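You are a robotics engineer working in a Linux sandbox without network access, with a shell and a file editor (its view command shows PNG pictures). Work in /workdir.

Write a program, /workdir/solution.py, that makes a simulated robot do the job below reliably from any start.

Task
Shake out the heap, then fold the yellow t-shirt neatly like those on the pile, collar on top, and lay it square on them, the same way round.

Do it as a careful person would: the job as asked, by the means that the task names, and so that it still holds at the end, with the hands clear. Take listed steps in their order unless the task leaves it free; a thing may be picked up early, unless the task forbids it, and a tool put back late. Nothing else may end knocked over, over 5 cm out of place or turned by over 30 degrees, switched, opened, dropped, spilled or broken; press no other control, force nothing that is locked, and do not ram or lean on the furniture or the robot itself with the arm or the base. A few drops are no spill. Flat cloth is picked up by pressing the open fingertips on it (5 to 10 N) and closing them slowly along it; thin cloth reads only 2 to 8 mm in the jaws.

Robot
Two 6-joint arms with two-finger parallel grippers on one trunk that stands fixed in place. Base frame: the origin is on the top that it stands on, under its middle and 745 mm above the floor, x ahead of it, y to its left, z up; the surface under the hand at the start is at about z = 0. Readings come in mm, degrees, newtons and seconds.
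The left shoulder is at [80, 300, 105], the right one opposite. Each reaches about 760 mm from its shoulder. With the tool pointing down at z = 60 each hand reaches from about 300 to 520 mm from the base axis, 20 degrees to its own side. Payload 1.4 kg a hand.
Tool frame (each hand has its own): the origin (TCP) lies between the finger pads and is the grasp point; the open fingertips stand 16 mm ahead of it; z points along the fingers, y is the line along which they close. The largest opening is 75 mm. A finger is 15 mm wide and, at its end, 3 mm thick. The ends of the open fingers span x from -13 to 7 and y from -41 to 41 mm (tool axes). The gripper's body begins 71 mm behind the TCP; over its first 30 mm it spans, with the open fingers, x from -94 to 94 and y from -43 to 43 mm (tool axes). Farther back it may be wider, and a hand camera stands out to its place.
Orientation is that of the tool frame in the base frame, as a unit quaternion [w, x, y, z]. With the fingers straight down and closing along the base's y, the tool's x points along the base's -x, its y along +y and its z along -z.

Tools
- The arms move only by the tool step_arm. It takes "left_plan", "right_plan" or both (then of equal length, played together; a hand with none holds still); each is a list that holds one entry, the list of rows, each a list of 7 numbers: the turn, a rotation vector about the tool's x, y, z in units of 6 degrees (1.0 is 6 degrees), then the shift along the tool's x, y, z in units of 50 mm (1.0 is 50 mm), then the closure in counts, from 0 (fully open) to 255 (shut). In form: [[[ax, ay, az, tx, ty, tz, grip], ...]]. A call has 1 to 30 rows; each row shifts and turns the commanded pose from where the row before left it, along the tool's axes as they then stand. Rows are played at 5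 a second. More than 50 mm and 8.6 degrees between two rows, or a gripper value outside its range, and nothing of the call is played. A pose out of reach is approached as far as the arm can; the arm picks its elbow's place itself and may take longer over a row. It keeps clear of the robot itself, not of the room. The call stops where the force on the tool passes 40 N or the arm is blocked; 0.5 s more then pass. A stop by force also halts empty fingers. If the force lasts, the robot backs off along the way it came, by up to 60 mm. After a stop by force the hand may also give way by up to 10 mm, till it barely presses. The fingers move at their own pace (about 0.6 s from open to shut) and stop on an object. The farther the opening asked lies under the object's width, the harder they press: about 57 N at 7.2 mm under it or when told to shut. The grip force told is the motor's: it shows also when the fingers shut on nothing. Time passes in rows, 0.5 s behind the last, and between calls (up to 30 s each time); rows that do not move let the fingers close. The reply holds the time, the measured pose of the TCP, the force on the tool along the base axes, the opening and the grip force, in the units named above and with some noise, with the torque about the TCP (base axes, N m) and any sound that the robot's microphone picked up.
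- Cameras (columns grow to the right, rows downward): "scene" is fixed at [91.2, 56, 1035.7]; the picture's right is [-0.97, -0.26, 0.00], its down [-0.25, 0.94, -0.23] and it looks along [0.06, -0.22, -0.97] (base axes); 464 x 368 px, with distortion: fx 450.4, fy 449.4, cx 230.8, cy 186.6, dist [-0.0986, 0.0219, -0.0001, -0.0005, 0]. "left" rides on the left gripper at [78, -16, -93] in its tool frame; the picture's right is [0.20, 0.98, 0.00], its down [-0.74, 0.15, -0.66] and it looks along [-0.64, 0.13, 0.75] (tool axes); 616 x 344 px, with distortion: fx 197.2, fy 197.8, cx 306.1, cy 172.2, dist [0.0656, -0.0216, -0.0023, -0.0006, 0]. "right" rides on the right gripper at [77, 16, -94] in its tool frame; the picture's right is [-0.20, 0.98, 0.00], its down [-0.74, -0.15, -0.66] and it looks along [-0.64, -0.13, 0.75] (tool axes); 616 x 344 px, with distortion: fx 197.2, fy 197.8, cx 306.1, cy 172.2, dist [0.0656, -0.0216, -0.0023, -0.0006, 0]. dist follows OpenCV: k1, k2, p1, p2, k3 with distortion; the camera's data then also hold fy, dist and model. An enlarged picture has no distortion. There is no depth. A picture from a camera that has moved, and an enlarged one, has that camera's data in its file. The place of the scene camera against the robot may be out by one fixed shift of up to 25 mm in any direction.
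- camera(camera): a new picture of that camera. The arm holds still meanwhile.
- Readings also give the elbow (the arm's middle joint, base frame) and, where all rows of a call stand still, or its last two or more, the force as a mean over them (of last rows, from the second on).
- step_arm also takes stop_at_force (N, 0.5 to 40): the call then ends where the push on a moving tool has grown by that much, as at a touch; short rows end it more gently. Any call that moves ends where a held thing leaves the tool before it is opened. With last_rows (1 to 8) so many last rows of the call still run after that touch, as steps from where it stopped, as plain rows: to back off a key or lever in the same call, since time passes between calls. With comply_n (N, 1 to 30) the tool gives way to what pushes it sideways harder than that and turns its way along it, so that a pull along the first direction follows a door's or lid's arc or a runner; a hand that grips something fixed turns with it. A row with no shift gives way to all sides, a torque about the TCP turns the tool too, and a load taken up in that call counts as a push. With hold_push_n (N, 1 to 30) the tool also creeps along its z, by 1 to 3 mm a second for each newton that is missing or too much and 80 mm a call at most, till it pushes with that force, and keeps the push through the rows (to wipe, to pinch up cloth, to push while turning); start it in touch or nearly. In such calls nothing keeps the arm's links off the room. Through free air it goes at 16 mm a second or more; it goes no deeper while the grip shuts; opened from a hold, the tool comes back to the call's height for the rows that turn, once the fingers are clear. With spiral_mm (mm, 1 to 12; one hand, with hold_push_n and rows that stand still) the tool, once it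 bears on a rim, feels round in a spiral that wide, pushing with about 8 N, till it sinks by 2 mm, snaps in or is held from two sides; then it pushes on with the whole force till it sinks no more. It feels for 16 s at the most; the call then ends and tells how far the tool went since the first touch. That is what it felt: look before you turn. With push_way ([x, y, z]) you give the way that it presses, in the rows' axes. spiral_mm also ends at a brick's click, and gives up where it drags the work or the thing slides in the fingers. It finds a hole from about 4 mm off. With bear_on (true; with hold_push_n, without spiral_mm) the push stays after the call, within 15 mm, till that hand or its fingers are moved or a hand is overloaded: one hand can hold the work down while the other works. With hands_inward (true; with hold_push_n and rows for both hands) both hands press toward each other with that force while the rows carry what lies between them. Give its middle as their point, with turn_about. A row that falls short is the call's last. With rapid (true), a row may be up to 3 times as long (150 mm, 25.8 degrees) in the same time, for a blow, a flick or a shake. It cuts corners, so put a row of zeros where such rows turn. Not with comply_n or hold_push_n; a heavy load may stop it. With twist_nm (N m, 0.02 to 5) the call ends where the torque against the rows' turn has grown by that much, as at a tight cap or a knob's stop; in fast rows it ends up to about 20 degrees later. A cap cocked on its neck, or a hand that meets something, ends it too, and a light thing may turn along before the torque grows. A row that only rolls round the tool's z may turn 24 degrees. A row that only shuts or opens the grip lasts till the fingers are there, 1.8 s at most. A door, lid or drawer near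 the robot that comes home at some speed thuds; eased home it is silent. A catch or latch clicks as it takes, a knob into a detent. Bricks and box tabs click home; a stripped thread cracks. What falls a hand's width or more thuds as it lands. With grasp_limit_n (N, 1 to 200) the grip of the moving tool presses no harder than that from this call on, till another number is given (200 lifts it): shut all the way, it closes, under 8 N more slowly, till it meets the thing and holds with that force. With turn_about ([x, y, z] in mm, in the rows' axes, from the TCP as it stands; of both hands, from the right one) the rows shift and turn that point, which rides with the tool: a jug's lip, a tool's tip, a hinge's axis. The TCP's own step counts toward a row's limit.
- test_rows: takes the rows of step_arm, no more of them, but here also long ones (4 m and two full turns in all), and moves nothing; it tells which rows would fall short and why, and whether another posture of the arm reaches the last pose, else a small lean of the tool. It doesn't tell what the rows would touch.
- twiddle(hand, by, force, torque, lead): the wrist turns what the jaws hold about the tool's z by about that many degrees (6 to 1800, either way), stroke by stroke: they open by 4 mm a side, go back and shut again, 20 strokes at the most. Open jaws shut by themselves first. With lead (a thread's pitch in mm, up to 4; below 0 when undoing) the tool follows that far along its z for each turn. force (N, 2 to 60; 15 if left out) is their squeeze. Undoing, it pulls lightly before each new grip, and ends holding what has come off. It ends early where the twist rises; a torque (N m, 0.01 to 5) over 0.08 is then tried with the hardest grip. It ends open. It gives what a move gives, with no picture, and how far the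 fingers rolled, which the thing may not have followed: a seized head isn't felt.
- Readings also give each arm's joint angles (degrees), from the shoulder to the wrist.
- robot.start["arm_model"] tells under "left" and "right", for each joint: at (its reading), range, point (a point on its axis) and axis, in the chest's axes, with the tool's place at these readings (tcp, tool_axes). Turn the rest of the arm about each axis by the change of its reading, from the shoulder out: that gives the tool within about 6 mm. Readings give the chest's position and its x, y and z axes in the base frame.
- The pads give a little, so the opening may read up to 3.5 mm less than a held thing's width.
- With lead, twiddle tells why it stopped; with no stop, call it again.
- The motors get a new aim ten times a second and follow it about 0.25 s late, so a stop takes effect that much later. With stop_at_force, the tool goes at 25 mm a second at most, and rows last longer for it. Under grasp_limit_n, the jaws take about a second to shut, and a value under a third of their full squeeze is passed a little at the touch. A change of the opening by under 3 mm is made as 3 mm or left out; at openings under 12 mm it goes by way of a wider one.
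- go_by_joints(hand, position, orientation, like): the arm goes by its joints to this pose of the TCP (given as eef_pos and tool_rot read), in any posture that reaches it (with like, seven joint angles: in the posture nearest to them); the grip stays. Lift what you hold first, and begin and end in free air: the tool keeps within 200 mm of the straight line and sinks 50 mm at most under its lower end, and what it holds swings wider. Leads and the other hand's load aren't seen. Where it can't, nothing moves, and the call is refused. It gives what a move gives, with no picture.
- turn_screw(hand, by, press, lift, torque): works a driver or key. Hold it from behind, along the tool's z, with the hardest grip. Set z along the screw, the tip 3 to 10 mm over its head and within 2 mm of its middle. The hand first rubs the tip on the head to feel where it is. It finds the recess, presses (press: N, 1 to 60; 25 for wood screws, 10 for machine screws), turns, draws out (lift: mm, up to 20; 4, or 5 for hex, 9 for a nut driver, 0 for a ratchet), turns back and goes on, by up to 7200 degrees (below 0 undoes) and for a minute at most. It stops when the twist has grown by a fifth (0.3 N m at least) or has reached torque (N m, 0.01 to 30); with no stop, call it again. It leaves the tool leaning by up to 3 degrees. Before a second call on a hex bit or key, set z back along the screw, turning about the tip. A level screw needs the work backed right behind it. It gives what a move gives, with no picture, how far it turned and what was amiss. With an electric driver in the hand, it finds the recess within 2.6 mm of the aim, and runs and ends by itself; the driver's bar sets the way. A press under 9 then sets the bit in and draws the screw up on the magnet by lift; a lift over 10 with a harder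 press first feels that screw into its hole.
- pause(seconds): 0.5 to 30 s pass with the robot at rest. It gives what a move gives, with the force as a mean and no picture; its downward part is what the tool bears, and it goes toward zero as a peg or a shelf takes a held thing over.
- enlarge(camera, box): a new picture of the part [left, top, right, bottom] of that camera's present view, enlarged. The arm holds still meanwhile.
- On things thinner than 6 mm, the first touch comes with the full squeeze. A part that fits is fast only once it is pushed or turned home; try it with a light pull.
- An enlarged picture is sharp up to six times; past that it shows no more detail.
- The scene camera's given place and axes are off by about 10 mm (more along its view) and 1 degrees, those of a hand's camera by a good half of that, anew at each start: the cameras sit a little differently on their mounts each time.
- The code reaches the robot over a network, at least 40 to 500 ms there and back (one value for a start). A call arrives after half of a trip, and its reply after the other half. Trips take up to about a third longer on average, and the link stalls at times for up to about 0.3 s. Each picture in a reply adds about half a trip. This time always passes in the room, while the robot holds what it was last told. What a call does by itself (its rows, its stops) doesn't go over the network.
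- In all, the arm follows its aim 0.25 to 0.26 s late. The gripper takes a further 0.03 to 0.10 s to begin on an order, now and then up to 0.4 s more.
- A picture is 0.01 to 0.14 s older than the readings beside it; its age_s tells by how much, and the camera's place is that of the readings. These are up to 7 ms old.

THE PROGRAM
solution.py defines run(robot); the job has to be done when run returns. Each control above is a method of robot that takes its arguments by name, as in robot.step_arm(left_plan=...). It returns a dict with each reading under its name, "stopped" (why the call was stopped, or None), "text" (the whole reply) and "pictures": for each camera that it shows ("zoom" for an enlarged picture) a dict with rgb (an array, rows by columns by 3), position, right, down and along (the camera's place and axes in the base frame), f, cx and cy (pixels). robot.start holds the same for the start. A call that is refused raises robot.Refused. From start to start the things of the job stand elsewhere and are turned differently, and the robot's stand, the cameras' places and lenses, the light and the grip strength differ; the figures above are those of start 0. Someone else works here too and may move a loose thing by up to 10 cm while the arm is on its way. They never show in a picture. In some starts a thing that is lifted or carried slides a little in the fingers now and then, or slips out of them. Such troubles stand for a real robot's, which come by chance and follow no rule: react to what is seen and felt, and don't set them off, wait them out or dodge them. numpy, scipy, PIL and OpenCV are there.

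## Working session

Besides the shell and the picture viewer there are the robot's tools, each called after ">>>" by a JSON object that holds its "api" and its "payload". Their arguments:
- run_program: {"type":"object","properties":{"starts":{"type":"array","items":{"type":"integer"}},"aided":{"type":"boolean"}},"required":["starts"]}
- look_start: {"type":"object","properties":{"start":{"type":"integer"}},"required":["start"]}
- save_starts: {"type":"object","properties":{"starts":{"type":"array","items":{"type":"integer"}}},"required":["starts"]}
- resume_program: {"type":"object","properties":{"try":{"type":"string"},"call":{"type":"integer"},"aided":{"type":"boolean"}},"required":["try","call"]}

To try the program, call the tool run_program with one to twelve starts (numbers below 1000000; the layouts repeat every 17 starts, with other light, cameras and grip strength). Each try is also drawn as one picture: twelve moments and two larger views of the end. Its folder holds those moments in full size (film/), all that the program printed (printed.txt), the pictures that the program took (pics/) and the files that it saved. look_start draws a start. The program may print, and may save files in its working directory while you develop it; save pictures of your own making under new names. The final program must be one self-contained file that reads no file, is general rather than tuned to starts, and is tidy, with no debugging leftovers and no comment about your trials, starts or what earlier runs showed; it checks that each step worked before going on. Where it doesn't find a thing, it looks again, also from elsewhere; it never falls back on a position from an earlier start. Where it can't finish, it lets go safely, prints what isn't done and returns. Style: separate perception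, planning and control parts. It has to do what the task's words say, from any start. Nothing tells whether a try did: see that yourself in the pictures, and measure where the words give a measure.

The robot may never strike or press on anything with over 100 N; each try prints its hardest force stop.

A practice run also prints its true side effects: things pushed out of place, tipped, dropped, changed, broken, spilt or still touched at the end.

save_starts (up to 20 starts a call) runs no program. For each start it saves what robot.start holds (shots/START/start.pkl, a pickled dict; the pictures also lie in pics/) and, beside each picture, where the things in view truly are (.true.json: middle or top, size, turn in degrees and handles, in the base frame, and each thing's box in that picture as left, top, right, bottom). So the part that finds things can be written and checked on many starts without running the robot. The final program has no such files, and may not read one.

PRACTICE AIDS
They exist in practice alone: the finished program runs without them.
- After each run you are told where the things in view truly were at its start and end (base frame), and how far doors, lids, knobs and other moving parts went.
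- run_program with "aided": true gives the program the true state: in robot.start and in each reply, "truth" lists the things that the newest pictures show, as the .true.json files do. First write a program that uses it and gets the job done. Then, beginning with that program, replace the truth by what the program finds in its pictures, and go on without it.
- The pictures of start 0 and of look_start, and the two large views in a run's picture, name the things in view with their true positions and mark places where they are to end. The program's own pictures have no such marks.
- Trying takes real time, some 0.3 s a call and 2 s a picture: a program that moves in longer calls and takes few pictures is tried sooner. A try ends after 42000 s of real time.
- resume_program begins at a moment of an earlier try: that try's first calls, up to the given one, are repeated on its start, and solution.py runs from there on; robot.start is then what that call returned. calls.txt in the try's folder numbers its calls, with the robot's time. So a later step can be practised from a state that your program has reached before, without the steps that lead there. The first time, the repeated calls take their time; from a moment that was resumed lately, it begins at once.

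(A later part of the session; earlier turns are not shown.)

```bash
cd /workdir; cat src/i_plans.py
```

```text
from c_reach import *
from g_shirt import *
# =============================================================================
# Planning: grips, and the courses along which the cloth is carried
# =============================================================================
# A move is (grip, course); a course lists the fingertips' x, y and z and how far the cloth has been turned.

CORNER_INSET, OVERHANG, STROKE_ROOM, FOLD_SPANS = 18.0, 15.0, 25.0, (135.0, 150.0, 120.0)
RELEASE_LEAN = 45.0
# Row by row as the fingers shut, the shares that are left of a grip's opening, sweep and roll.
CLOSING = np.array([(1, 1, 1), (0.85, 0.6, 0.4), (0.62, 0.35, 0.2), (0.4, 0.15, 0.05), (0.18, 0.03, 0), (0, 0.01, 0), (0, 0, 0)])
ARC = np.array([(0.08, 0.3), (0.3, 0.62), (0.5, 0.7), (0.7, 0.6), (0.92, 0.22), (1.0, 0.0)])


class Bite(NamedTuple):
    """How far in an edge is gripped, how far the hand dips for it, and the least that its layers read in the jaws."""
    depth: float
    dip: float
    gap: float


HEM, FLANK, PACKET = Bite(26, 1.5, 1.7), Bite(22, 2.0, 1.3), Bite(35, 6.5, 4.5)
DOUBLE_HEM, DOUBLE_FLANK = Bite(34, 6.0, 2.9), Bite(30, 4.5, 2.9)


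class Grip:
    """A pinch whose fingertips come down on both sides of `point` and meet there."""
    sweep, dip, roll, skid, gap = 0.0, 0.0, 0.0, 0.0, EMPTY_GAP

    def __init__(self, point, outward, opening=42.0, slack=(-45, 45)):
        self.point, self.outward, self.opening, self.slack = np.asarray(point, float), unit(outward), opening, slack

    def spins(self, hand):
        heading = bearing(self.point - foot(hand))
        return [heading + wrap(bearing(self.outward) + quarter - heading) for quarter in (90, -90)]

    def sense(self, spin):
        return np.sign(direction(spin + 90) @ self.outward)

    def choices(self, cell, hand, spin):
        sense = self.sense(spin)
        return cell.choices(hand, at_height(self.point, 0.0), spin, self.slack, [-sense * (self.dip + self.roll)],
                            stroke=(sense * self.sweep, sense * self.roll))

    def widening(self, closed):
        """How much farther the fingers must open to pass the edge when the pinch ends in this pose."""
        return obliquity(closed[3] - bearing(self.outward) - 90) if self.sweep else 1.0

    def width(self, closed):
        return min(self.opening * self.widening(closed), OPEN)

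    def closing(self, closed, more_dip=0.0):
        """The poses from where the open fingers come down to where they are shut."""
        sense, sweep = self.sense(closed[3]), self.sweep * self.widening(closed)
        cants = (self.dip + more_dip + self.roll * (1 - CLOSING[:, 2:])) / self.widening(closed)
        poses = stroked(np.tile(closed, (len(CLOSING), 1)), sense * sweep * CLOSING[:, 1:2], sense * (self.dip + self.roll - cants))
        poses[:, :2] -= self.skid * (closed[4:] @ direction(closed[3])) * direction(closed[3])
        return poses + sweep * np.radians(cants[0]) * CLOSING[:, :1] * UP


class Scoop(Grip):
    """A grip that takes all layers at an edge: one finger holds them down, the other sweeps in along the table.

    The hand dips towards the sweeping finger, and rolls farther that way as friction bends the wrist back.
    """
    roll, run_up = 6.0, 11.0

    def __init__(self, edge, outward, bite, slack=(-36, 36)):
        super().__init__(edge - bite.depth * unit(outward), outward, bite.depth + self.run_up, slack)
        self.sweep, self.dip, self.gap = self.opening / 2, bite.dip, bite.gap


class SlantScoop(Scoop):
    """A scoop that meets its edge aslant, and so must allow for the mm that the fingertips skid for each degree of tilt."""
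    run_up, skid = 17.0, 0.25


def by_hand(grips):
    return dict(zip(SIDE, sorted(grips, key=lambda grip: -grip.point[1])))


def tip_grips(cloth, skirt, askew):
    """Pairs of grips at the tips of the outline, the likeliest to be the cuffs first.

    On a heap those are the outermost sharp tips. A shirt that was held `askew`, by a cuff and the opposite corner of the
    hem, lies with its other cuff farthest ahead.
    """
    tips = cloth.tips(45)
    if len(tips) < 2:
        raise Setback("the shirt shows no tips to hold it by")
    sharp = np.array([point for point, _, _ in tips[:max(sum(share < 0.345 for _, _, share in tips), 2)]])
    wanted = sharp[[sharp[:, 1].argmax(), sharp[:, 1].argmin()]]
    if skirt:
        wanted = skirt.place(CUFF * [[1, 1], [1, -1]])
    elif askew:
        far = max((point for point, _, _ in tips), key=lambda point: point[0])
        wanted = [far, max(wanted, key=lambda point: np.linalg.norm(point - far))]
    pairs = [pair for pair in itertools.combinations(tips, 2) if np.linalg.norm(pair[0][0] - pair[1][0]) > 120]
    pairs.sort(key=lambda pair: cdist(wanted, [pair[0][0], pair[1][0]]).min(1).sum())
    return [by_hand(Grip(point - 11 * outward, outward) for point, outward, _ in pair) for pair in pairs[:5]]


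def hem_grips(cloth, frame, slack):
    """Grips at both corners of the hem; `slack` is how far the hands may turn towards and away from the flanks."""
    grips, tips = [], [tip[0] for tip in cloth.tips(25)]
    for side in (1, -1):
        corner, outward = frame.place([0, side * HALF_WIDTH]), frame.way([-1, side])
        near = [tip for tip in tips if np.linalg.norm(tip - corner) < 28]
        corner = near[0] if near else cloth.edge(corner, outward)
        down, aside = frame.way([-1, 0]), frame.way([0, side])
        flank = cloth.edge(corner - 22 * down, aside, 3.0)
        grips.append(Scoop(cloth.edge(flank - 12 * aside, down, 3.0), down, HEM, side * np.array(slack)))
    return by_hand(grips)


def fold_line_grips(cloth, frame, side, inset):
    """Grips at the hem and at the shoulder, on the line along which that side is folded."""
    up = frame.way([1, 0])
    hem = cloth.edge(frame.place([0, side * SIDE_FOLD]), -up, 3.0)
    shoulder = cloth.edge(frame.place([407, side * (SIDE_FOLD + 10)]), up, 3.0)
    return Scoop(hem, -up, HEM._replace(depth=21)), Grip(shoulder - inset * up, frame.way([-0.35, side]))


def fold_edge_grips(cloth, frame, side, slack):
    """Grips at both ends of a side's fold; the hands may turn by `slack`."""
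    outward, hem = frame.way([0, side]), frame.local(cloth.edge(frame.place([0, side * (SIDE_FOLD - 25)]), frame.way([-1, 0])))[0]
    return by_hand(Scoop(cloth.edge(frame.place([u, side * SIDE_FOLD]), outward, 5.0, 30.0), outward, DOUBLE_FLANK, (-slack, slack))
                   for u in (hem + 13, 380))


def crosswise(frame):
    return abs(frame.heading) > 45


def fold_over(grip, target, z):
    """The move that carries a grip over the line halfway to its target."""
    share, rise = ARC.T[:, :, None]
    way = target - grip.point
    return grip, np.hstack([grip.point + share * way, rise * np.linalg.norm(way) / 2 + share * z, 0 * share])


def side_fold(cloth, frame, side):
    """The moves that fold in what lies beyond one side's fold line, at the sleeve and nearest to the hem."""
    (u, v), outward, moves = (frame.local(cloth.outline) * [1, side]).T, frame.way([0, side]), []
    for upper in (True, False):
        zone = u > CROSS_FOLD + 15 if upper else u < CROSS_FOLD - 45
        reach = v[zone].max(initial=0)
        overhang = reach - SIDE_FOLD
        if overhang > (OVERHANG if upper else OVERHANG / 2):
            tip = u[zone & (v > reach - min(40, 0.4 * overhang))]
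            at = (tip.min() + tip.max()) / 2
            edge = cloth.edge(frame.place([at if upper else min(at, tip.min() + 22), side * reach]), outward)
            grip = Scoop(edge, outward, FLANK._replace(depth=np.clip(0.35 * overhang, FLANK.depth, 27)))
            held = frame.local(grip.point)
            line = min(SIDE_FOLD + 2, side * held[1] - 18) if upper else SIDE_FOLD - 6
            ahead = (10 if crosswise(frame) else -8) * upper
            moves.append(fold_over(grip, frame.place([held[0] + ahead, 2 * side * line - held[1]]), 13.0))
    return moves


def flanks(cloth, frame, u):
    """The v of both edges of a shirt whose sides are folded in."""
    edges = frame.local([cloth.edge(frame.place([u, side * SIDE_FOLD]), frame.way([0, side])) for side in (1, -1)])
    return np.clip(abs(edges[:, 1]), SIDE_FOLD - 12, SIDE_FOLD + 12) * [1, -1]


def end_grip(frame, edge, bite, slack):
    """A grip on one side of the folded shirt's lower end; the hand may turn by `slack` to make room for the other."""
    return Scoop(edge, frame.way([-1, 0]), bite, np.sign(frame.local(edge)[1]) * np.array([27, -slack]))


def flank_grip(cloth, frame, side):
    """A grip near the hem that sweeps in aslant over the folded flank."""
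    edge = cloth.edge(frame.place([22, side * SIDE_FOLD]), frame.way([0, side]), 4.0, 30.0)
    return SlantScoop(edge, frame.way([-1, side]), DOUBLE_FLANK, side * np.array([9, -18]))


def cross_folds(cloth, frame):
    """Pairs of moves that lay the hem over to the shoulders and draw it taut, the best for the shirt's heading first."""
    places = flanks(cloth, frame, 35.0) - [CORNER_INSET, -CORNER_INSET]
    at_hem = [end_grip(frame, cloth.edge(frame.place([0, v]), frame.way([-1, 0])), DOUBLE_HEM, 63) for v in places]
    options = [(at_hem, 3.0), ([flank_grip(cloth, frame, side) for side in (1, -1)], 8.0)]
    nearer = [5.0 * crosswise(frame), 0.0]
    for grips, spread in options[::-1 if crosswise(frame) else 1]:
        held = frame.local([grip.point for grip in grips])
        half = np.ptp(held[:, 1]) / 2 + spread
        yield [fold_over(grip, frame.place([FOLDED_HEM - u, side * half]) - nearer, 17.0)
               for grip, u, side in zip(grips, held[:, 0], (1, -1))]


def stacking(cloth, frame, pile, span):
    """The moves that lift the folded shirt by its fold and lay it on the pile, its other face up."""
    middle, places = flanks(cloth, frame, CROSS_FOLD + 45).mean(), (span / 2, -span / 2)
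    fold = frame.local([cloth.edge(frame.place([CROSS_FOLD, middle + v]), frame.way([-1, 0])) for v in places])[:, 0].mean()
    held, turn = fold + PACKET.depth, wrap(pile.heading + 180 - frame.heading)
    drop, end = LENGTH - held, held + (CROSS_FOLD - fold) / 2 - 9
    lift = [(*frame.place([held + ahead, middle]), z, 0) for ahead, z in ((8, 35), (55, 125), (80, PILE_TOP + drop + 12))]
    lay = [(*pile.place([end + ahead, 0]), PILE_TOP + z, turn)
           for ahead, z in ((drop + 30, drop + 12), (drop + 26, drop - 38), (0.63 * drop, 0.52 * drop), (50, 50), (0, 18))]
    course = np.vstack([lift, np.linspace(lift[-1], lay[0], 5)[1:-1], lay])
    return [(end_grip(frame, frame.place([fold, middle + v]), PACKET, 45),
             course + [(*turned([0, v], frame.heading + angle), 0, 0) for angle in course[:, 3]]) for v in places]


def sequence(*stages):
    return {hand: [stage[hand] for stage in stages] for hand in stages[0]}


def pinches(cell, now, grips):
    """For each way round of the hands, the poses in which they can make their grips, as (cost, poses), cheapest first."""
    ways = [[(hand, grip.choices(cell, hand, spin)) for spin in grip.spins(hand)] for hand, grip in grips.items()]
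    return [cell.matches(dict(choices), now) for choices in itertools.product(*ways)]


def approach(cell, now, poses, height=135.0):
    """Legs that bring the hands to a little above these poses."""
    for rise in (60, 40):
        up = cell.rows({**now, **poses}, {hand: [p + rise * UP] for hand, p in poses.items()}, (), 80, 20)
        legs = up and cell.route(now, {hand: up[hand][-1] for hand in poses}, height)
        if legs:
            return legs
    raise NoWay(f"no clear path for the {' and '.join(poses)} hand")


def along_course(hand, closed, end, course):
    """Poses along a course, changing evenly from the one at the pinch to the one at its end."""
    travel = np.cumsum(np.linalg.norm(np.diff(np.vstack([closed[:3], course[:, :3]]), axis=0), axis=1))
    total, poses = course[-1, 3], []
    for (*point, turn), share in zip(course[:-1], travel / travel[-1]):
        heading = bearing(point[:2] - foot(hand))
        spin = (1 - share) * (closed[3] + turn) + share * (end[3] + turn - total)
        lean = (1 - share) * turned(closed[4:], turn) + share * turned(end[4:], turn - total)
        poses.append([*point, np.clip(spin, heading - 104, heading + 104), *lean])
    return np.vstack([on_tips(poses), end])


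def leaving(held, way, opening):
    """The poses of a hand that has opened towards one side, has stroked on that way, and has risen."""
    closing = tool_axes(held)[:, 1]
    ahead = np.r_[np.sign(closing[:2] @ way) * closing[:2], np.zeros(4)]
    return held + opening * (np.c_[[0.5, 0.96, 1.08]] * ahead + abs(closing[2]) / 2 * UP) + np.c_[[1.0, 1.5, 46.0]] * UP


def landings(cell, hand, grip, closed, course):
    """The choices of poses in which to let go at the end of a course: the mirror image of the pinch is best."""
    *tip, turn = course[-1]
    back = unit(grip.point - course[0, :2])
    sense, skew = grip.sense(closed[3]), round(2 * wrap(closed[3] - bearing(back) - 90, 180))
    lean = closed[4:] + (RELEASE_LEAN - closed[4:] @ back) * back
    return cell.choices(hand, np.array(tip), closed[3] + turn - skew, (min(skew, 0) - 27, max(skew, 0) + 27),
                        sense * np.array([48, 34, 18, 0, -18, -36]), turned(lean, turn), (-sense * STROKE_ROOM, 0.0))


def carries(cell, now, moves, pace):
    """Ways to make one move, or two at once, best first, as (grips, poses at the pinch, paths, courses) by hand."""
    options = []
    for hands in itertools.permutations(SIDE, len(moves)):
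        grips, courses = (dict(zip(hands, part)) for part in zip(*moves))
        for found in pinches(cell, now, grips):
            for cost, closed in found[:21:20]:
                choices = {hand: landings(cell, hand, grips[hand], closed[hand], courses[hand]) for hand in hands}
                options += [(cost + more, grips, courses, closed, end) for more, end in cell.matches(choices, now)[:1]]
    for cost, grips, courses, closed, end in sorted(options, key=lambda option: option[0])[:4]:
        keys = {hand: along_course(hand, closed[hand], end[hand], courses[hand]) for hand in grips}
        paths = cell.rows({**now, **closed}, keys, [-1], pace, 15)
        cell.last_cost = cost  # DEV
        if paths:
            yield grips, closed, paths, courses


# =============================================================================
# Planning: holding the shirt up and laying it out
# =============================================================================

HANG_HEIGHT = 455.0


class Lay(NamedTuple):
    """How cloth that hangs `length` from the hands is laid out; y and slant count towards the pile's side."""
    length: float
    x: float
    y: float
    stroke: float
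    slant: float = 0.0
    shakes: int = 0
    sweep: float = 50.0
    pace: float = 55.0
    widest: float = 0.0
    slope: float = 0.0


BY_CUFFS = Lay(280, 220, 20, stroke=120, shakes=2, pace=70, widest=490)
BY_HEM = Lay(400, 175, 0, stroke=170, slant=5.0)
BY_FOLD_LINE = Lay(228, 243, 8, stroke=150, sweep=180)
BY_FOLD = Lay(200, 248, 10, stroke=170, sweep=190)


def holding(hand, xy, z, spin, under_shelf):
    """A pose for holding cloth: the higher and farther out it is, the more the tool leans."""
    heading, radius = bearing(xy - foot(hand)), np.linalg.norm(xy - foot(hand))
    lean = np.interp(z, [0, 140, 330, 460], [np.interp(radius, [160, 280, 520, 650], [-12, 16, 16, 45]), 45, 85, 100])
    if under_shelf:
        heading = np.interp(z, [200, 400], [heading, SIDE[hand] * np.interp(xy[1] * SIDE[hand], [-50, 120], [-15, 20])])
    roll = np.interp(z, [100, 350], [100, 70 if under_shelf else 103])
    return on_tips([*xy, z, heading + np.clip(spin - heading, -roll, roll), *(lean * direction(heading))])


class Hang:
    """Both hands holding the cloth, their fingertips `span` apart."""

    def __init__(self, cell, span, spins):
        self.cell, self.span, self.spins = cell, span, spins

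    def pair(self, middle, z, turn=0.0, slope=0.0):
        return {hand: holding(hand, middle + side * self.span / 2 * direction(90 + turn), z - side * slope * self.span / 2,
                              self.spins[hand] + turn, side != self.cell.open_side) for hand, side in SIDE.items()}

    def aside(self, widest=0.0):
        """The y of the hands' middle that keeps them from under the shelf."""
        return self.cell.open_side * max(widest / 2 - 118, self.span / 2 - 110)

    def aloft(self, x, z, widest=0.0):
        return self.pair([x, self.aside(widest)], z)

    def laying(self, now, lay):
        """Paths that shake the cloth, lower its edge to the table, and lay it out by drawing the hands back."""
        side = self.cell.open_side
        shaking = [self.aloft(575, z) for z in (max(lay.length, 370), 460) * lay.shakes]
        for more, inward in ((0, 0), (15, 0), (15, 15), (30, 15), (50, 25), (80, 35)):
            x, stages = lay.x + more, []
            for ahead, z in ((620, max(lay.length + 35, 400)), (620, lay.length + 14), (620 - lay.sweep, lay.length - 18),
                             (min(x + 200, 770 - lay.sweep - 0.85 * lay.length), 158), (x + 55, 42), (x, 4)):
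                slope = lay.slope * min((z - 4) / lay.length, 1) * (z < 400)
                y = lay.y - inward + (ahead - x) * np.tan(np.radians(lay.slant)) + slope * lay.length
                y = max(y, side * self.aside()) if z > 295 else y
                stages.append(self.pair([ahead, side * y], z, side * lay.slant, side * slope))
            paths = self.cell.rows(now, sequence(*shaking, *stages), (), [120] * len(shaking) + [25, 40, 35] + [lay.pace] * 3, 24)
            if paths:
                return paths
        raise Setback("no way to lay the shirt down")


def draping(cell, now, hand):
    """A path that draws cloth which hangs from one hand across the middle of the table, towards that hand's side."""
    side = SIDE[hand]
    for top in (300, 220, 150):
        keys = [holding(hand, np.array([x, y * side]), z, now[hand][3], side != cell.open_side)
                for x, y, z in ((400, 60, top), (360, -110, top), (340, 120, 130), (340, 250, 6))]
        paths = cell.rows(now, {hand: keys}, (), 60, 20)
        if paths:
            return paths
    raise NoWay("no way to lay the shirt down")


def lifts(cell, now, grips, widest):
    """Ways to hold the cloth up by two grips, best first, as (grips, poses at the pinch, paths, hang)."""
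    between = grips["left"].point - grips["right"].point
    middle, turn = grips["left"].point - between / 2, wrap(90 - bearing(between))
    options = []
    for found in pinches(cell, now, grips):
        ranked = []
        for cost, closed in found:
            spins = {hand: np.clip(closed[hand][3] + turn, -35 * side - 85, -35 * side + 85) for hand, side in SIDE.items()}
            ranked.append((cost + sum(((spins[hand] - closed[hand][3] - turn) / 60)**2 for hand in SIDE), closed, spins))
        options += sorted(ranked, key=lambda option: option[0])[:25:8]
    for _, closed, spins in sorted(options, key=lambda option: option[0])[:8]:
        hang = Hang(cell, max(np.linalg.norm(between) + (-15 if widest else 10), 180), spins)
        raised = {hand: p + 55 * UP for hand, p in closed.items()}
        for x, z in ((480, 255), (410, 145)):
            places = np.linspace([*middle, 55, -turn], [x, middle[1] / 2, z, -turn / 3], 2 + int(abs(turn) / 40))[1:]
            stages = [hang.pair(place[:2], *place[2:]) for place in places]
            paths = cell.rows(closed, sequence(raised, *stages, hang.aloft(535, 330), hang.aloft(565, HANG_HEIGHT, widest)),
                              (), 85, 22)
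            if paths:
                yield grips, closed, paths, hang


# =============================================================================
# Planning: poses for looking and for being seen
# =============================================================================

PILE_RADIUS = 150.0


def park_pose(hand):
    return pose([450.0, 310.0 * SIDE[hand]], 120.0, 0.0, 68.0)


def showing_pose(cell, hand, tip, lean_bearing, camera, other):
    """A pose that shows the fingertips to the camera past the gripper's body, or None."""
    heading = bearing(tip[:2] - foot(hand))
    grid = np.array([(heading + spin, heading + way, size) for spin in range(-90, 91, 30) for way in range(-160, 161, 20)
                     for size in range(30, 81, 8)])
    poses = on_tips(np.c_[np.tile(tip, (len(grid), 1)), grid[:, 0], (grid[:, 2] * direction(grid[:, 1])).T])
    sight = np.einsum("nij,i->nj", tool_axes(poses), unit(camera - tip))
    clear = np.degrees(np.arccos(-sight[:, 2])) > np.where(sight[:, 0] < -0.2, 62, 50)
    lowest = (cell.obstacle(hand, poses)[0][:, 3:8, 2] - BALL_RADII[3:8]).min(1)
    fine = clear & (lowest > tip[2] + 25) & (cell.strain(hand, poses, other) < 0.5)
    fine &= cell.strain(hand, poses - 65 * UP, other) < 0.5
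    cost = grid[:, 2] / 20 + abs(grid[:, 1] - heading - lean_bearing) / 50 + abs(grid[:, 0] - heading) / 120
    return poses[fine][cost[fine].argmin()] if fine.any() else None


def camera_angles(cell, hand, poses, points):
    """For each pose, the lines from the hand's camera to the points, and how far down and aside they lie in its view."""
    sights = points - cell.obstacle(hand, poses)[0][:, None, CAMERA_BALL]
    x, y, z = np.moveaxis(sights @ tool_axes(poses), -1, 0)
    return sights, np.degrees(np.arctan2(0.2 * SIDE[hand] * y - x, z)), np.degrees(np.arctan2(abs(y), np.hypot(x, z)))


def viewing_poses(cell, hand, point, radius, other):
    """Poses in which the hand's camera has a circle in view beyond the fingertips, the steepest view first."""
    heading = bearing(point - foot(hand))
    grid = np.reshape(np.meshgrid(range(-150, 101, 50), range(-150, 151, 50), (170, 230, 290, 350), range(-90, 91, 45),
                                  range(0, 61, 15), range(-30, 31, 15)), (6, -1)).T
    poses = np.c_[point + turned(grid[:, :2], heading), grid[:, 2], heading + grid[:, 3], turned(grid[:, 4:], heading)]
    poses = poses[cell.strain(hand, poses, other) < 0.2]
    sights, down, aside = camera_angles(cell, hand, poses, at_height(point + radius * direction(np.arange(0, 360, 45)).T, PILE_TOP))
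    beyond = np.maximum.reduce([2 * (2 - down), down - 42, aside - 44, 0 * down]).max(1)
    middle = sights.mean(1)
    return poses[np.argsort(np.hypot(*middle[:, :2].T) / -middle[:, 2] + beyond / 8)][:30:3]


def survey_poses(cell, hand, now, points, outward, count):
    """A tour of poses, as unlike as can be, from which the hand's camera looks down on a corner of the shirt's edge."""
    poses = np.random.default_rng(0).uniform([130, -220, 80, -105, -45, -45], [570, 360, 190, 105, 45, 45], (8000, 6))
    poses[:, 1] *= SIDE[hand]
    poses[:, 3] += np.degrees(np.arctan2(*(poses[:, :2] - foot(hand)).T[::-1]))
    poses = poses[cell.strain(hand, poses, cell.obstacle(OTHER[hand], now[OTHER[hand]])) == 0]
    sights, down, aside = camera_angles(cell, hand, poses, points)
    shown = (down > 2) & (down < np.where(aside > 28, 75, 35)) & (aside < 52)
    shown &= np.linalg.norm(sights, axis=-1) < -2.2 * sights[..., 2]
    worth = np.linalg.eigvalsh(np.einsum("np,pi,pj->nij", shown, outward[:, :2], outward[:, :2])) @ [1.0, 0.1]
    poses = poses[np.argsort(-worth)[:np.clip((worth > 12).sum(), 60, 300)]]
    angles = joint_angles(hand, poses[:, :3], tool_axes(poses))[0]
    apart, chosen, tour = cdist(angles, angles), [0], [0]
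    while len(chosen) < count:
        chosen.append(apart[chosen].min(0).argmax())
    while len(tour) < count:
        tour.append(min(set(chosen) - set(tour), key=apart[tour[-1]].item))
    return poses[tour]


# =============================================================================
# Planning: sliding the pile
# =============================================================================

BOARD = np.array([270.0, 220.0])


def pile_places(cloth, pile):
    """Places beside the folded shirt to which the pile could be slid, best first."""
    side = np.sign(pile.place(FOLDED_MIDDLE)[1] - cloth.centre[1])
    heading = pile.heading - np.clip(wrap(pile.heading + 4, 180), -24, 24)
    corners = FOLDED_MIDDLE + BOARD / 2 * [[1, 1], [1, -1], [-1, 1], [-1, -1]]
    for turn, ahead, room in itertools.product((0, 15, -15), (0, 30, -30), (15, 50)):
        x = 390 + 25 * direction(heading)[0] + ahead
        breadth = abs(Frame([x, 0], heading + turn, FOLDED_MIDDLE).place(corners)[:, 1]).max()
        yield Frame([x, side * ((cloth.outline[:, 1] * side).max() + breadth + room)], heading + turn, FOLDED_MIDDLE)


def slide_corner(start, goal):
    """Where the pile's middle turns on its way round the front of the arm's foot."""
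    ends = [frame.place(FOLDED_MIDDLE) for frame in (start, goal)]
    outer = max(ends, key=lambda point: abs(point[1]))
    return np.array([np.clip(290.0, outer[0], max(ends[0][0], ends[1][0])), outer[1]])


def sliding(cell, hand, start, goal, z):
    """Poses that press on the pile's middle and take it from one frame to another."""
    first, corner, last = start.place(FOLDED_MIDDLE), slide_corner(start, goal), goal.place(FOLDED_MIDDLE)
    travel = np.r_[0, np.cumsum(np.linalg.norm(np.diff([first, corner, last], axis=0), axis=1) + 1e-6)]
    shares = np.linspace(0, 1, 2 + int(travel[-1] / 45))
    points = resample(np.array([first, corner, last]), np.interp(shares * travel[-1], travel, range(3)))
    turn, options = wrap(goal.heading - start.heading), []
    for spin in bearing(points.mean(0) - foot(hand)) + np.arange(-60, 61, 30):
        found = [cell.choices(hand, np.array([*point, z]), spin + (share - 0.5) * turn) for point, share in zip(points, shares)]
        if all(len(poses) for poses, _ in found):
            options.append((sum(costs[0] for _, costs in found), np.array([poses[0, 0] for poses, _ in found])))
    if not options:
        raise NoWay("no way to slide the pile")
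    keys = min(options, key=lambda option: option[0])[1]
    rows = np.r_[0, np.cumsum(spacing({hand: keys}, 22.0, 6.0) + 1e-6)]
    ticks = np.r_[0.0, 0.08, 0.16, 0.28, 0.5, np.linspace(min(1, rows[-1]), rows[-1], 1 + int(rows[-1]))]
    return resample(keys, np.interp(ticks, rows, range(len(keys))))
```

```bash
cd /workdir; cat src/j_job.py
```

```text
from h_moves import *
# =============================================================================
# The job
# =============================================================================

PACKET_TOP, SLIDE_LOSS = PILE_TOP + 28.0, 10.0
FLAT_FIT, FOLDED_FIT, EDGE_TOLERANCE = 0.62, 0.45, 25.0


class Job:
    def __init__(self, robot):
        self.station = Station(robot)
        self.handler = Handler(self.station)
        self.arms, self.cell = self.station.arms, self.station.cell
        self.cloth = self.shape = self.frame = self.fit = None
        self.pile_hand = self.pile_place = self.home = self.pile = None
        self.top, self.surveys = (pink, PILE_TOP), [9, 7]

    def prepare(self):
        self.pile_hand, glimpsed = self.station.spot_pile()
        self.cell.open_side = SIDE[self.pile_hand]
        area, centre = patch_in(self.station.view_from_above(self.pile_hand, glimpsed), *self.top)
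        self.pile_place = centre if area else glimpsed
        self.station.robot.note('pile at', glimpsed, area, centre)  # DEV
        self.station.calibrate(self.pile_place)

    def locate(self, shape, guess, shift=80, turn=25):
        """Looks at the shirt, which should have this shape, and tells how well it has."""
        self.cloth, self.shape = self.station.look(15.0 if shape is FOLDED else 4.0), shape
        self.frame, self.fit = match(self.cloth, shape, guess, shift, turn)
        self.station.robot.show(None, self.cloth.rgb, [], [self.cloth.outline, self.frame.place(shape)])  # DEV
        self.station.robot.note('located', self.station.robot.name, self.frame.origin, round(self.frame.heading, 1), round(self.fit, 2), self.cloth.area)  # DEV
        return self.fit

    def stage(self, number, name):  # DEV
        self.station.robot.stage, self.station.robot.name, self.station.robot.probing = number, name, bool(number)  # DEV
# DEV
    @staticmethod
    def check(fine, trouble):
        if not fine:
            raise Untidy(trouble)

    def insist(self, step, *arguments):
        """Takes a step; where the fingers miss the cloth, looks again and repeats it."""
        for _ in range(3):
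            try:
                return step(*arguments)
            except Missed as trouble:
                self.station.robot.note('Missed', trouble)  # DEV
                if self.frame:
                    self.locate(self.shape, self.frame, 110, 15)
        return step(*arguments)

    def hang_by_tips(self, skirt, askew):
        self.cloth, self.frame = self.station.look(), None
        self.station.robot.show('heap', self.cloth.rgb, [grip.point for grip in tip_grips(self.cloth, skirt, askew)[0].values()])  # DEV
        self.handler.shake_out(tip_grips(self.cloth, skirt, askew), self.cloth, BY_CUFFS)
        return self.locate(pattern(end=295), Frame([480, 45 * self.cell.open_side], 180))

    def hang_by_hem(self):
        self.handler.shake_out([hem_grips(self.cloth, self.frame, slack) for slack in ((9, -27), (54, -63))], self.cloth, BY_HEM)
        return self.locate(pattern(), Frame([155, 0], BY_HEM.slant * self.cell.open_side))

    def survey(self):
        if self.surveys:
            self.station.survey(self.cloth, self.frame, self.surveys.pop(0))
            self.locate(self.shape, self.frame, 30, 5)

    def spread_out(self):
        """Shakes the shirt out by its tips until its hem shows, and then by the hem until all of it lies flat."""
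        askew = False
        for _ in range(9):
            if _ >= V.get('hangs', 9): break  # DEV
            skirt = self.frame and find_skirt(self.cloth, self.frame)
            try:
                if skirt:
                    self.shape, self.frame = SKIRT, skirt
                    self.survey()
                    self.stage('1', 'hem')  # DEV
                    with contextlib.suppress(NoWay, Missed):
                        if self.insist(self.hang_by_hem) > FLAT_FIT and abs(self.frame.heading) < 12:
                            return self.survey()
                        continue
                self.stage('', 'cuff')  # DEV
                self.insist(self.hang_by_tips, skirt, askew)
                askew = True
            except Slipped:
                self.station.robot.note('Slipped')  # DEV
                self.frame, askew = None, False
        raise Setback("the shirt does not come to lie flat")

    def hang_by_side(self, folded):
        """Lays the shirt out face down, hanging from the line of its first fold, or from that fold if it is there."""
        side, hands = self.cell.open_side, (self.pile_hand, OTHER[self.pile_hand])
        if folded:
            self.handler.shake_out([fold_edge_grips(self.cloth, self.frame, -side, slack) for slack in (18, 36)], self.cloth, BY_FOLD._replace(slope=V['slope']))
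        else:
            self.handler.shake_out([dict(zip(hands, fold_line_grips(self.cloth, self.frame, side, inset)))
                                    for inset in (15, 24, 35, 50)], self.cloth, BY_FOLD_LINE._replace(slope=V['slope']))
        return self.locate(without_corner(pattern([-side]), side), Frame([312, 212 * side], -90 * side))

    def turn_over(self):
        self.stage('2', 'sidehang')  # DEV
        for number in range(4):
            self.check(self.insist(self.hang_by_side, number > 0) > FOLDED_FIT, "the shirt did not land flat when it was turned over")
            self.stage(f'2{"abcd"[number]}', 'rehang')  # DEV
            if number < V.get('rehang', 0): continue  # DEV
            if has_corner(self.cloth, self.frame, self.cell.open_side) and 288 < self.frame.origin[0] < 332:
                return

    def fold_side(self, side, folded):
        """Folds in what sticks out on one side, with both hands at once if they can."""
        moves = side_fold(self.cloth, self.frame, side)
        if not moves:
            return
        try:
            self.handler.carry([moves], self.cloth)
        except NoWay:
            self.station.robot.note('one by one')  # DEV
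            for move in moves:
                self.handler.carry([[move]], self.cloth)
        self.locate(pattern(folded), self.frame, 20, 5)

    def fold_sides(self):
        """Folds both sides over the back; a shirt that lies face up is turned over with the first of them."""
        side = self.cell.open_side
        if self.cloth.flower is None:
            self.stage('2', 'side')  # DEV
            self.insist(self.fold_side, side, [side])
            side = -side
        else:
            self.turn_over()
        self.stage('3', 'side')  # DEV
        self.insist(self.fold_side, side, (1, -1))
        self.stage('', 'tuck')  # DEV
        for side in (-side, side):
            with contextlib.suppress(NoWay, Missed):
                self.insist(self.fold_side, side, (1, -1))
        self.check(self.fit > FOLDED_FIT, "the sides are not folded in straight")

    def fold_across(self):
        self.handler.carry(cross_folds(self.cloth, self.frame), self.cloth, 45.0)
        self.check(self.locate(FOLDED, self.frame, 40, 10) > FOLDED_FIT, "the hem did not come to lie on the shoulders")

    def see_top(self, place):
        colour, z = self.top
        return self.station.look_at_pile(self.pile_hand, place, colour, z - 6)

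    def find_pile(self, place):
        """The frame of the pile that stands near a place."""
        for _ in range(3):
            top = self.see_top(place)
            if np.linalg.norm(top.centre - place) < 30:
                break
            place = top.centre
        pile, fit = folded_frame(top, self.pile)
        self.station.robot.show('pile', top.rgb, [top.flower], [top.outline, pile.place(PILED)])  # DEV
        self.station.robot.note('pile', pile.place(FOLDED_MIDDLE), round(pile.heading, 1), round(fit, 2), top.area, pile.local(top.flower), self.station.robot.things())  # DEV
        return pile

    def way_onto(self, pile):
        """Moves by which the hands can lay the shirt on a pile that stands there, or None."""
        self.cell.pile = pile
        options = (stacking(self.cloth, self.frame, pile, span) for span in FOLD_SPANS)
        return next((moves for moves in options if any(carries(self.cell, self.arms.now, moves, 45.0))), None)

    def slide_pile(self, goal):
        self.cell.pile = None
        self.handler.slide(self.pile_hand, sliding(self.cell, self.pile_hand, self.pile, goal, min(self.top[1], PILE_TOP + 12)))
        self.pile = goal

    def fetch_pile(self):
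        """Slides the pile to where both hands reach it."""
        self.home = self.pile = self.find_pile(self.pile_place)
        for goal in itertools.islice(filter(self.way_onto, pile_places(self.cloth, self.pile)), 3):
            self.station.robot.note('goal', goal.place(FOLDED_MIDDLE), goal.heading)  # DEV
            self.slide_pile(goal)
            self.pile = self.find_pile(goal.place(FOLDED_MIDDLE))
            if self.way_onto(self.pile):
                return
        raise NoWay("there is no place where both hands reach the pile")

    def lay_on(self):
        self.check(self.fit > FOLDED_FIT, "the folded shirt has come apart")
        moves = self.way_onto(self.pile)
        if not moves:
            raise NoWay("the hands cannot take the shirt to the pile")
        self.handler.carry([moves], self.cloth, 45.0)
        self.top = (yellow, PACKET_TOP)

    def inspect(self):
        """Whether the shirt lies face up and square on the pile."""
        top = self.see_top(self.pile.place(FOLDED_MIDDLE))
        self.station.robot.show('top', top.rgb, [], [top.outline, self.pile.place(PILED)])  # DEV
        self.station.robot.note('margins', margins(top, self.pile), top.flower is not None and self.pile.local(top.flower), self.station.robot.things())  # DEV
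        self.station.robot.close_ups(self)  # DEV
        return top.flower is not None and abs(margins(top, self.pile)).max() < EDGE_TOLERANCE

    def return_pile(self):
        """Slides the pile back, aiming a little beyond its place, since it trails the hand."""
        middle, home = self.pile.local(self.see_top(self.pile.place(FOLDED_MIDDLE)).centre), self.home.place(FOLDED_MIDDLE)
        beyond = unit(home - slide_corner(self.home, self.pile) + [0, self.cell.open_side])
        for _ in range(3):
            self.slide_pile(Frame(self.home.origin + SLIDE_LOSS * beyond, self.home.heading))
            self.pile = Frame(self.see_top(home).centre, self.home.heading, middle)
            self.station.robot.note('back', self.pile.origin - self.home.origin, self.station.robot.things())  # DEV
            if np.linalg.norm(self.pile.origin - self.home.origin) < 35:
                self.station.robot.close_ups(self, 'home')  # DEV
                return
        raise Setback("the pile is not quite back in its place")

    def shake_and_fold(self):
        self.spread_out()
        self.fold_sides()
        self.stage('4', 'half')  # DEV
        self.insist(self.fold_across)

    def do(self):
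        self.prepare()
        try:
            self.shake_and_fold()
        except Setback as trouble:
            print(f"Starting over: {trouble}.")
            self.station.robot.note('Setback', trouble)  # DEV
            if V.get('once'): raise  # DEV
            self.handler.put_down()
            self.frame = None
            self.shake_and_fold()
        self.fetch_pile()
        self.stage('5', 'half')  # DEV
        self.insist(self.lay_on)
        self.check(self.inspect(), "the shirt does not lie square on the pile")

    def tidy_up(self):
        self.handler.put_down()
        if V.get('stay'): return  # DEV
        if self.pile is not self.home:
            self.return_pile()


def run(robot):
    job, troubles = Job(robot), []
    robot.job(job)  # DEV
    for part in (job.do, job.tidy_up, job.station.withdraw):
        try:
            part()
        except (Setback, robot.Refused) as trouble:
            robot.trace()  # DEV
            troubles.append(str(trouble))
    print(f"Not done: {'; '.join(troubles)}." if troubles else "The shirt lies folded on the pile.")
```

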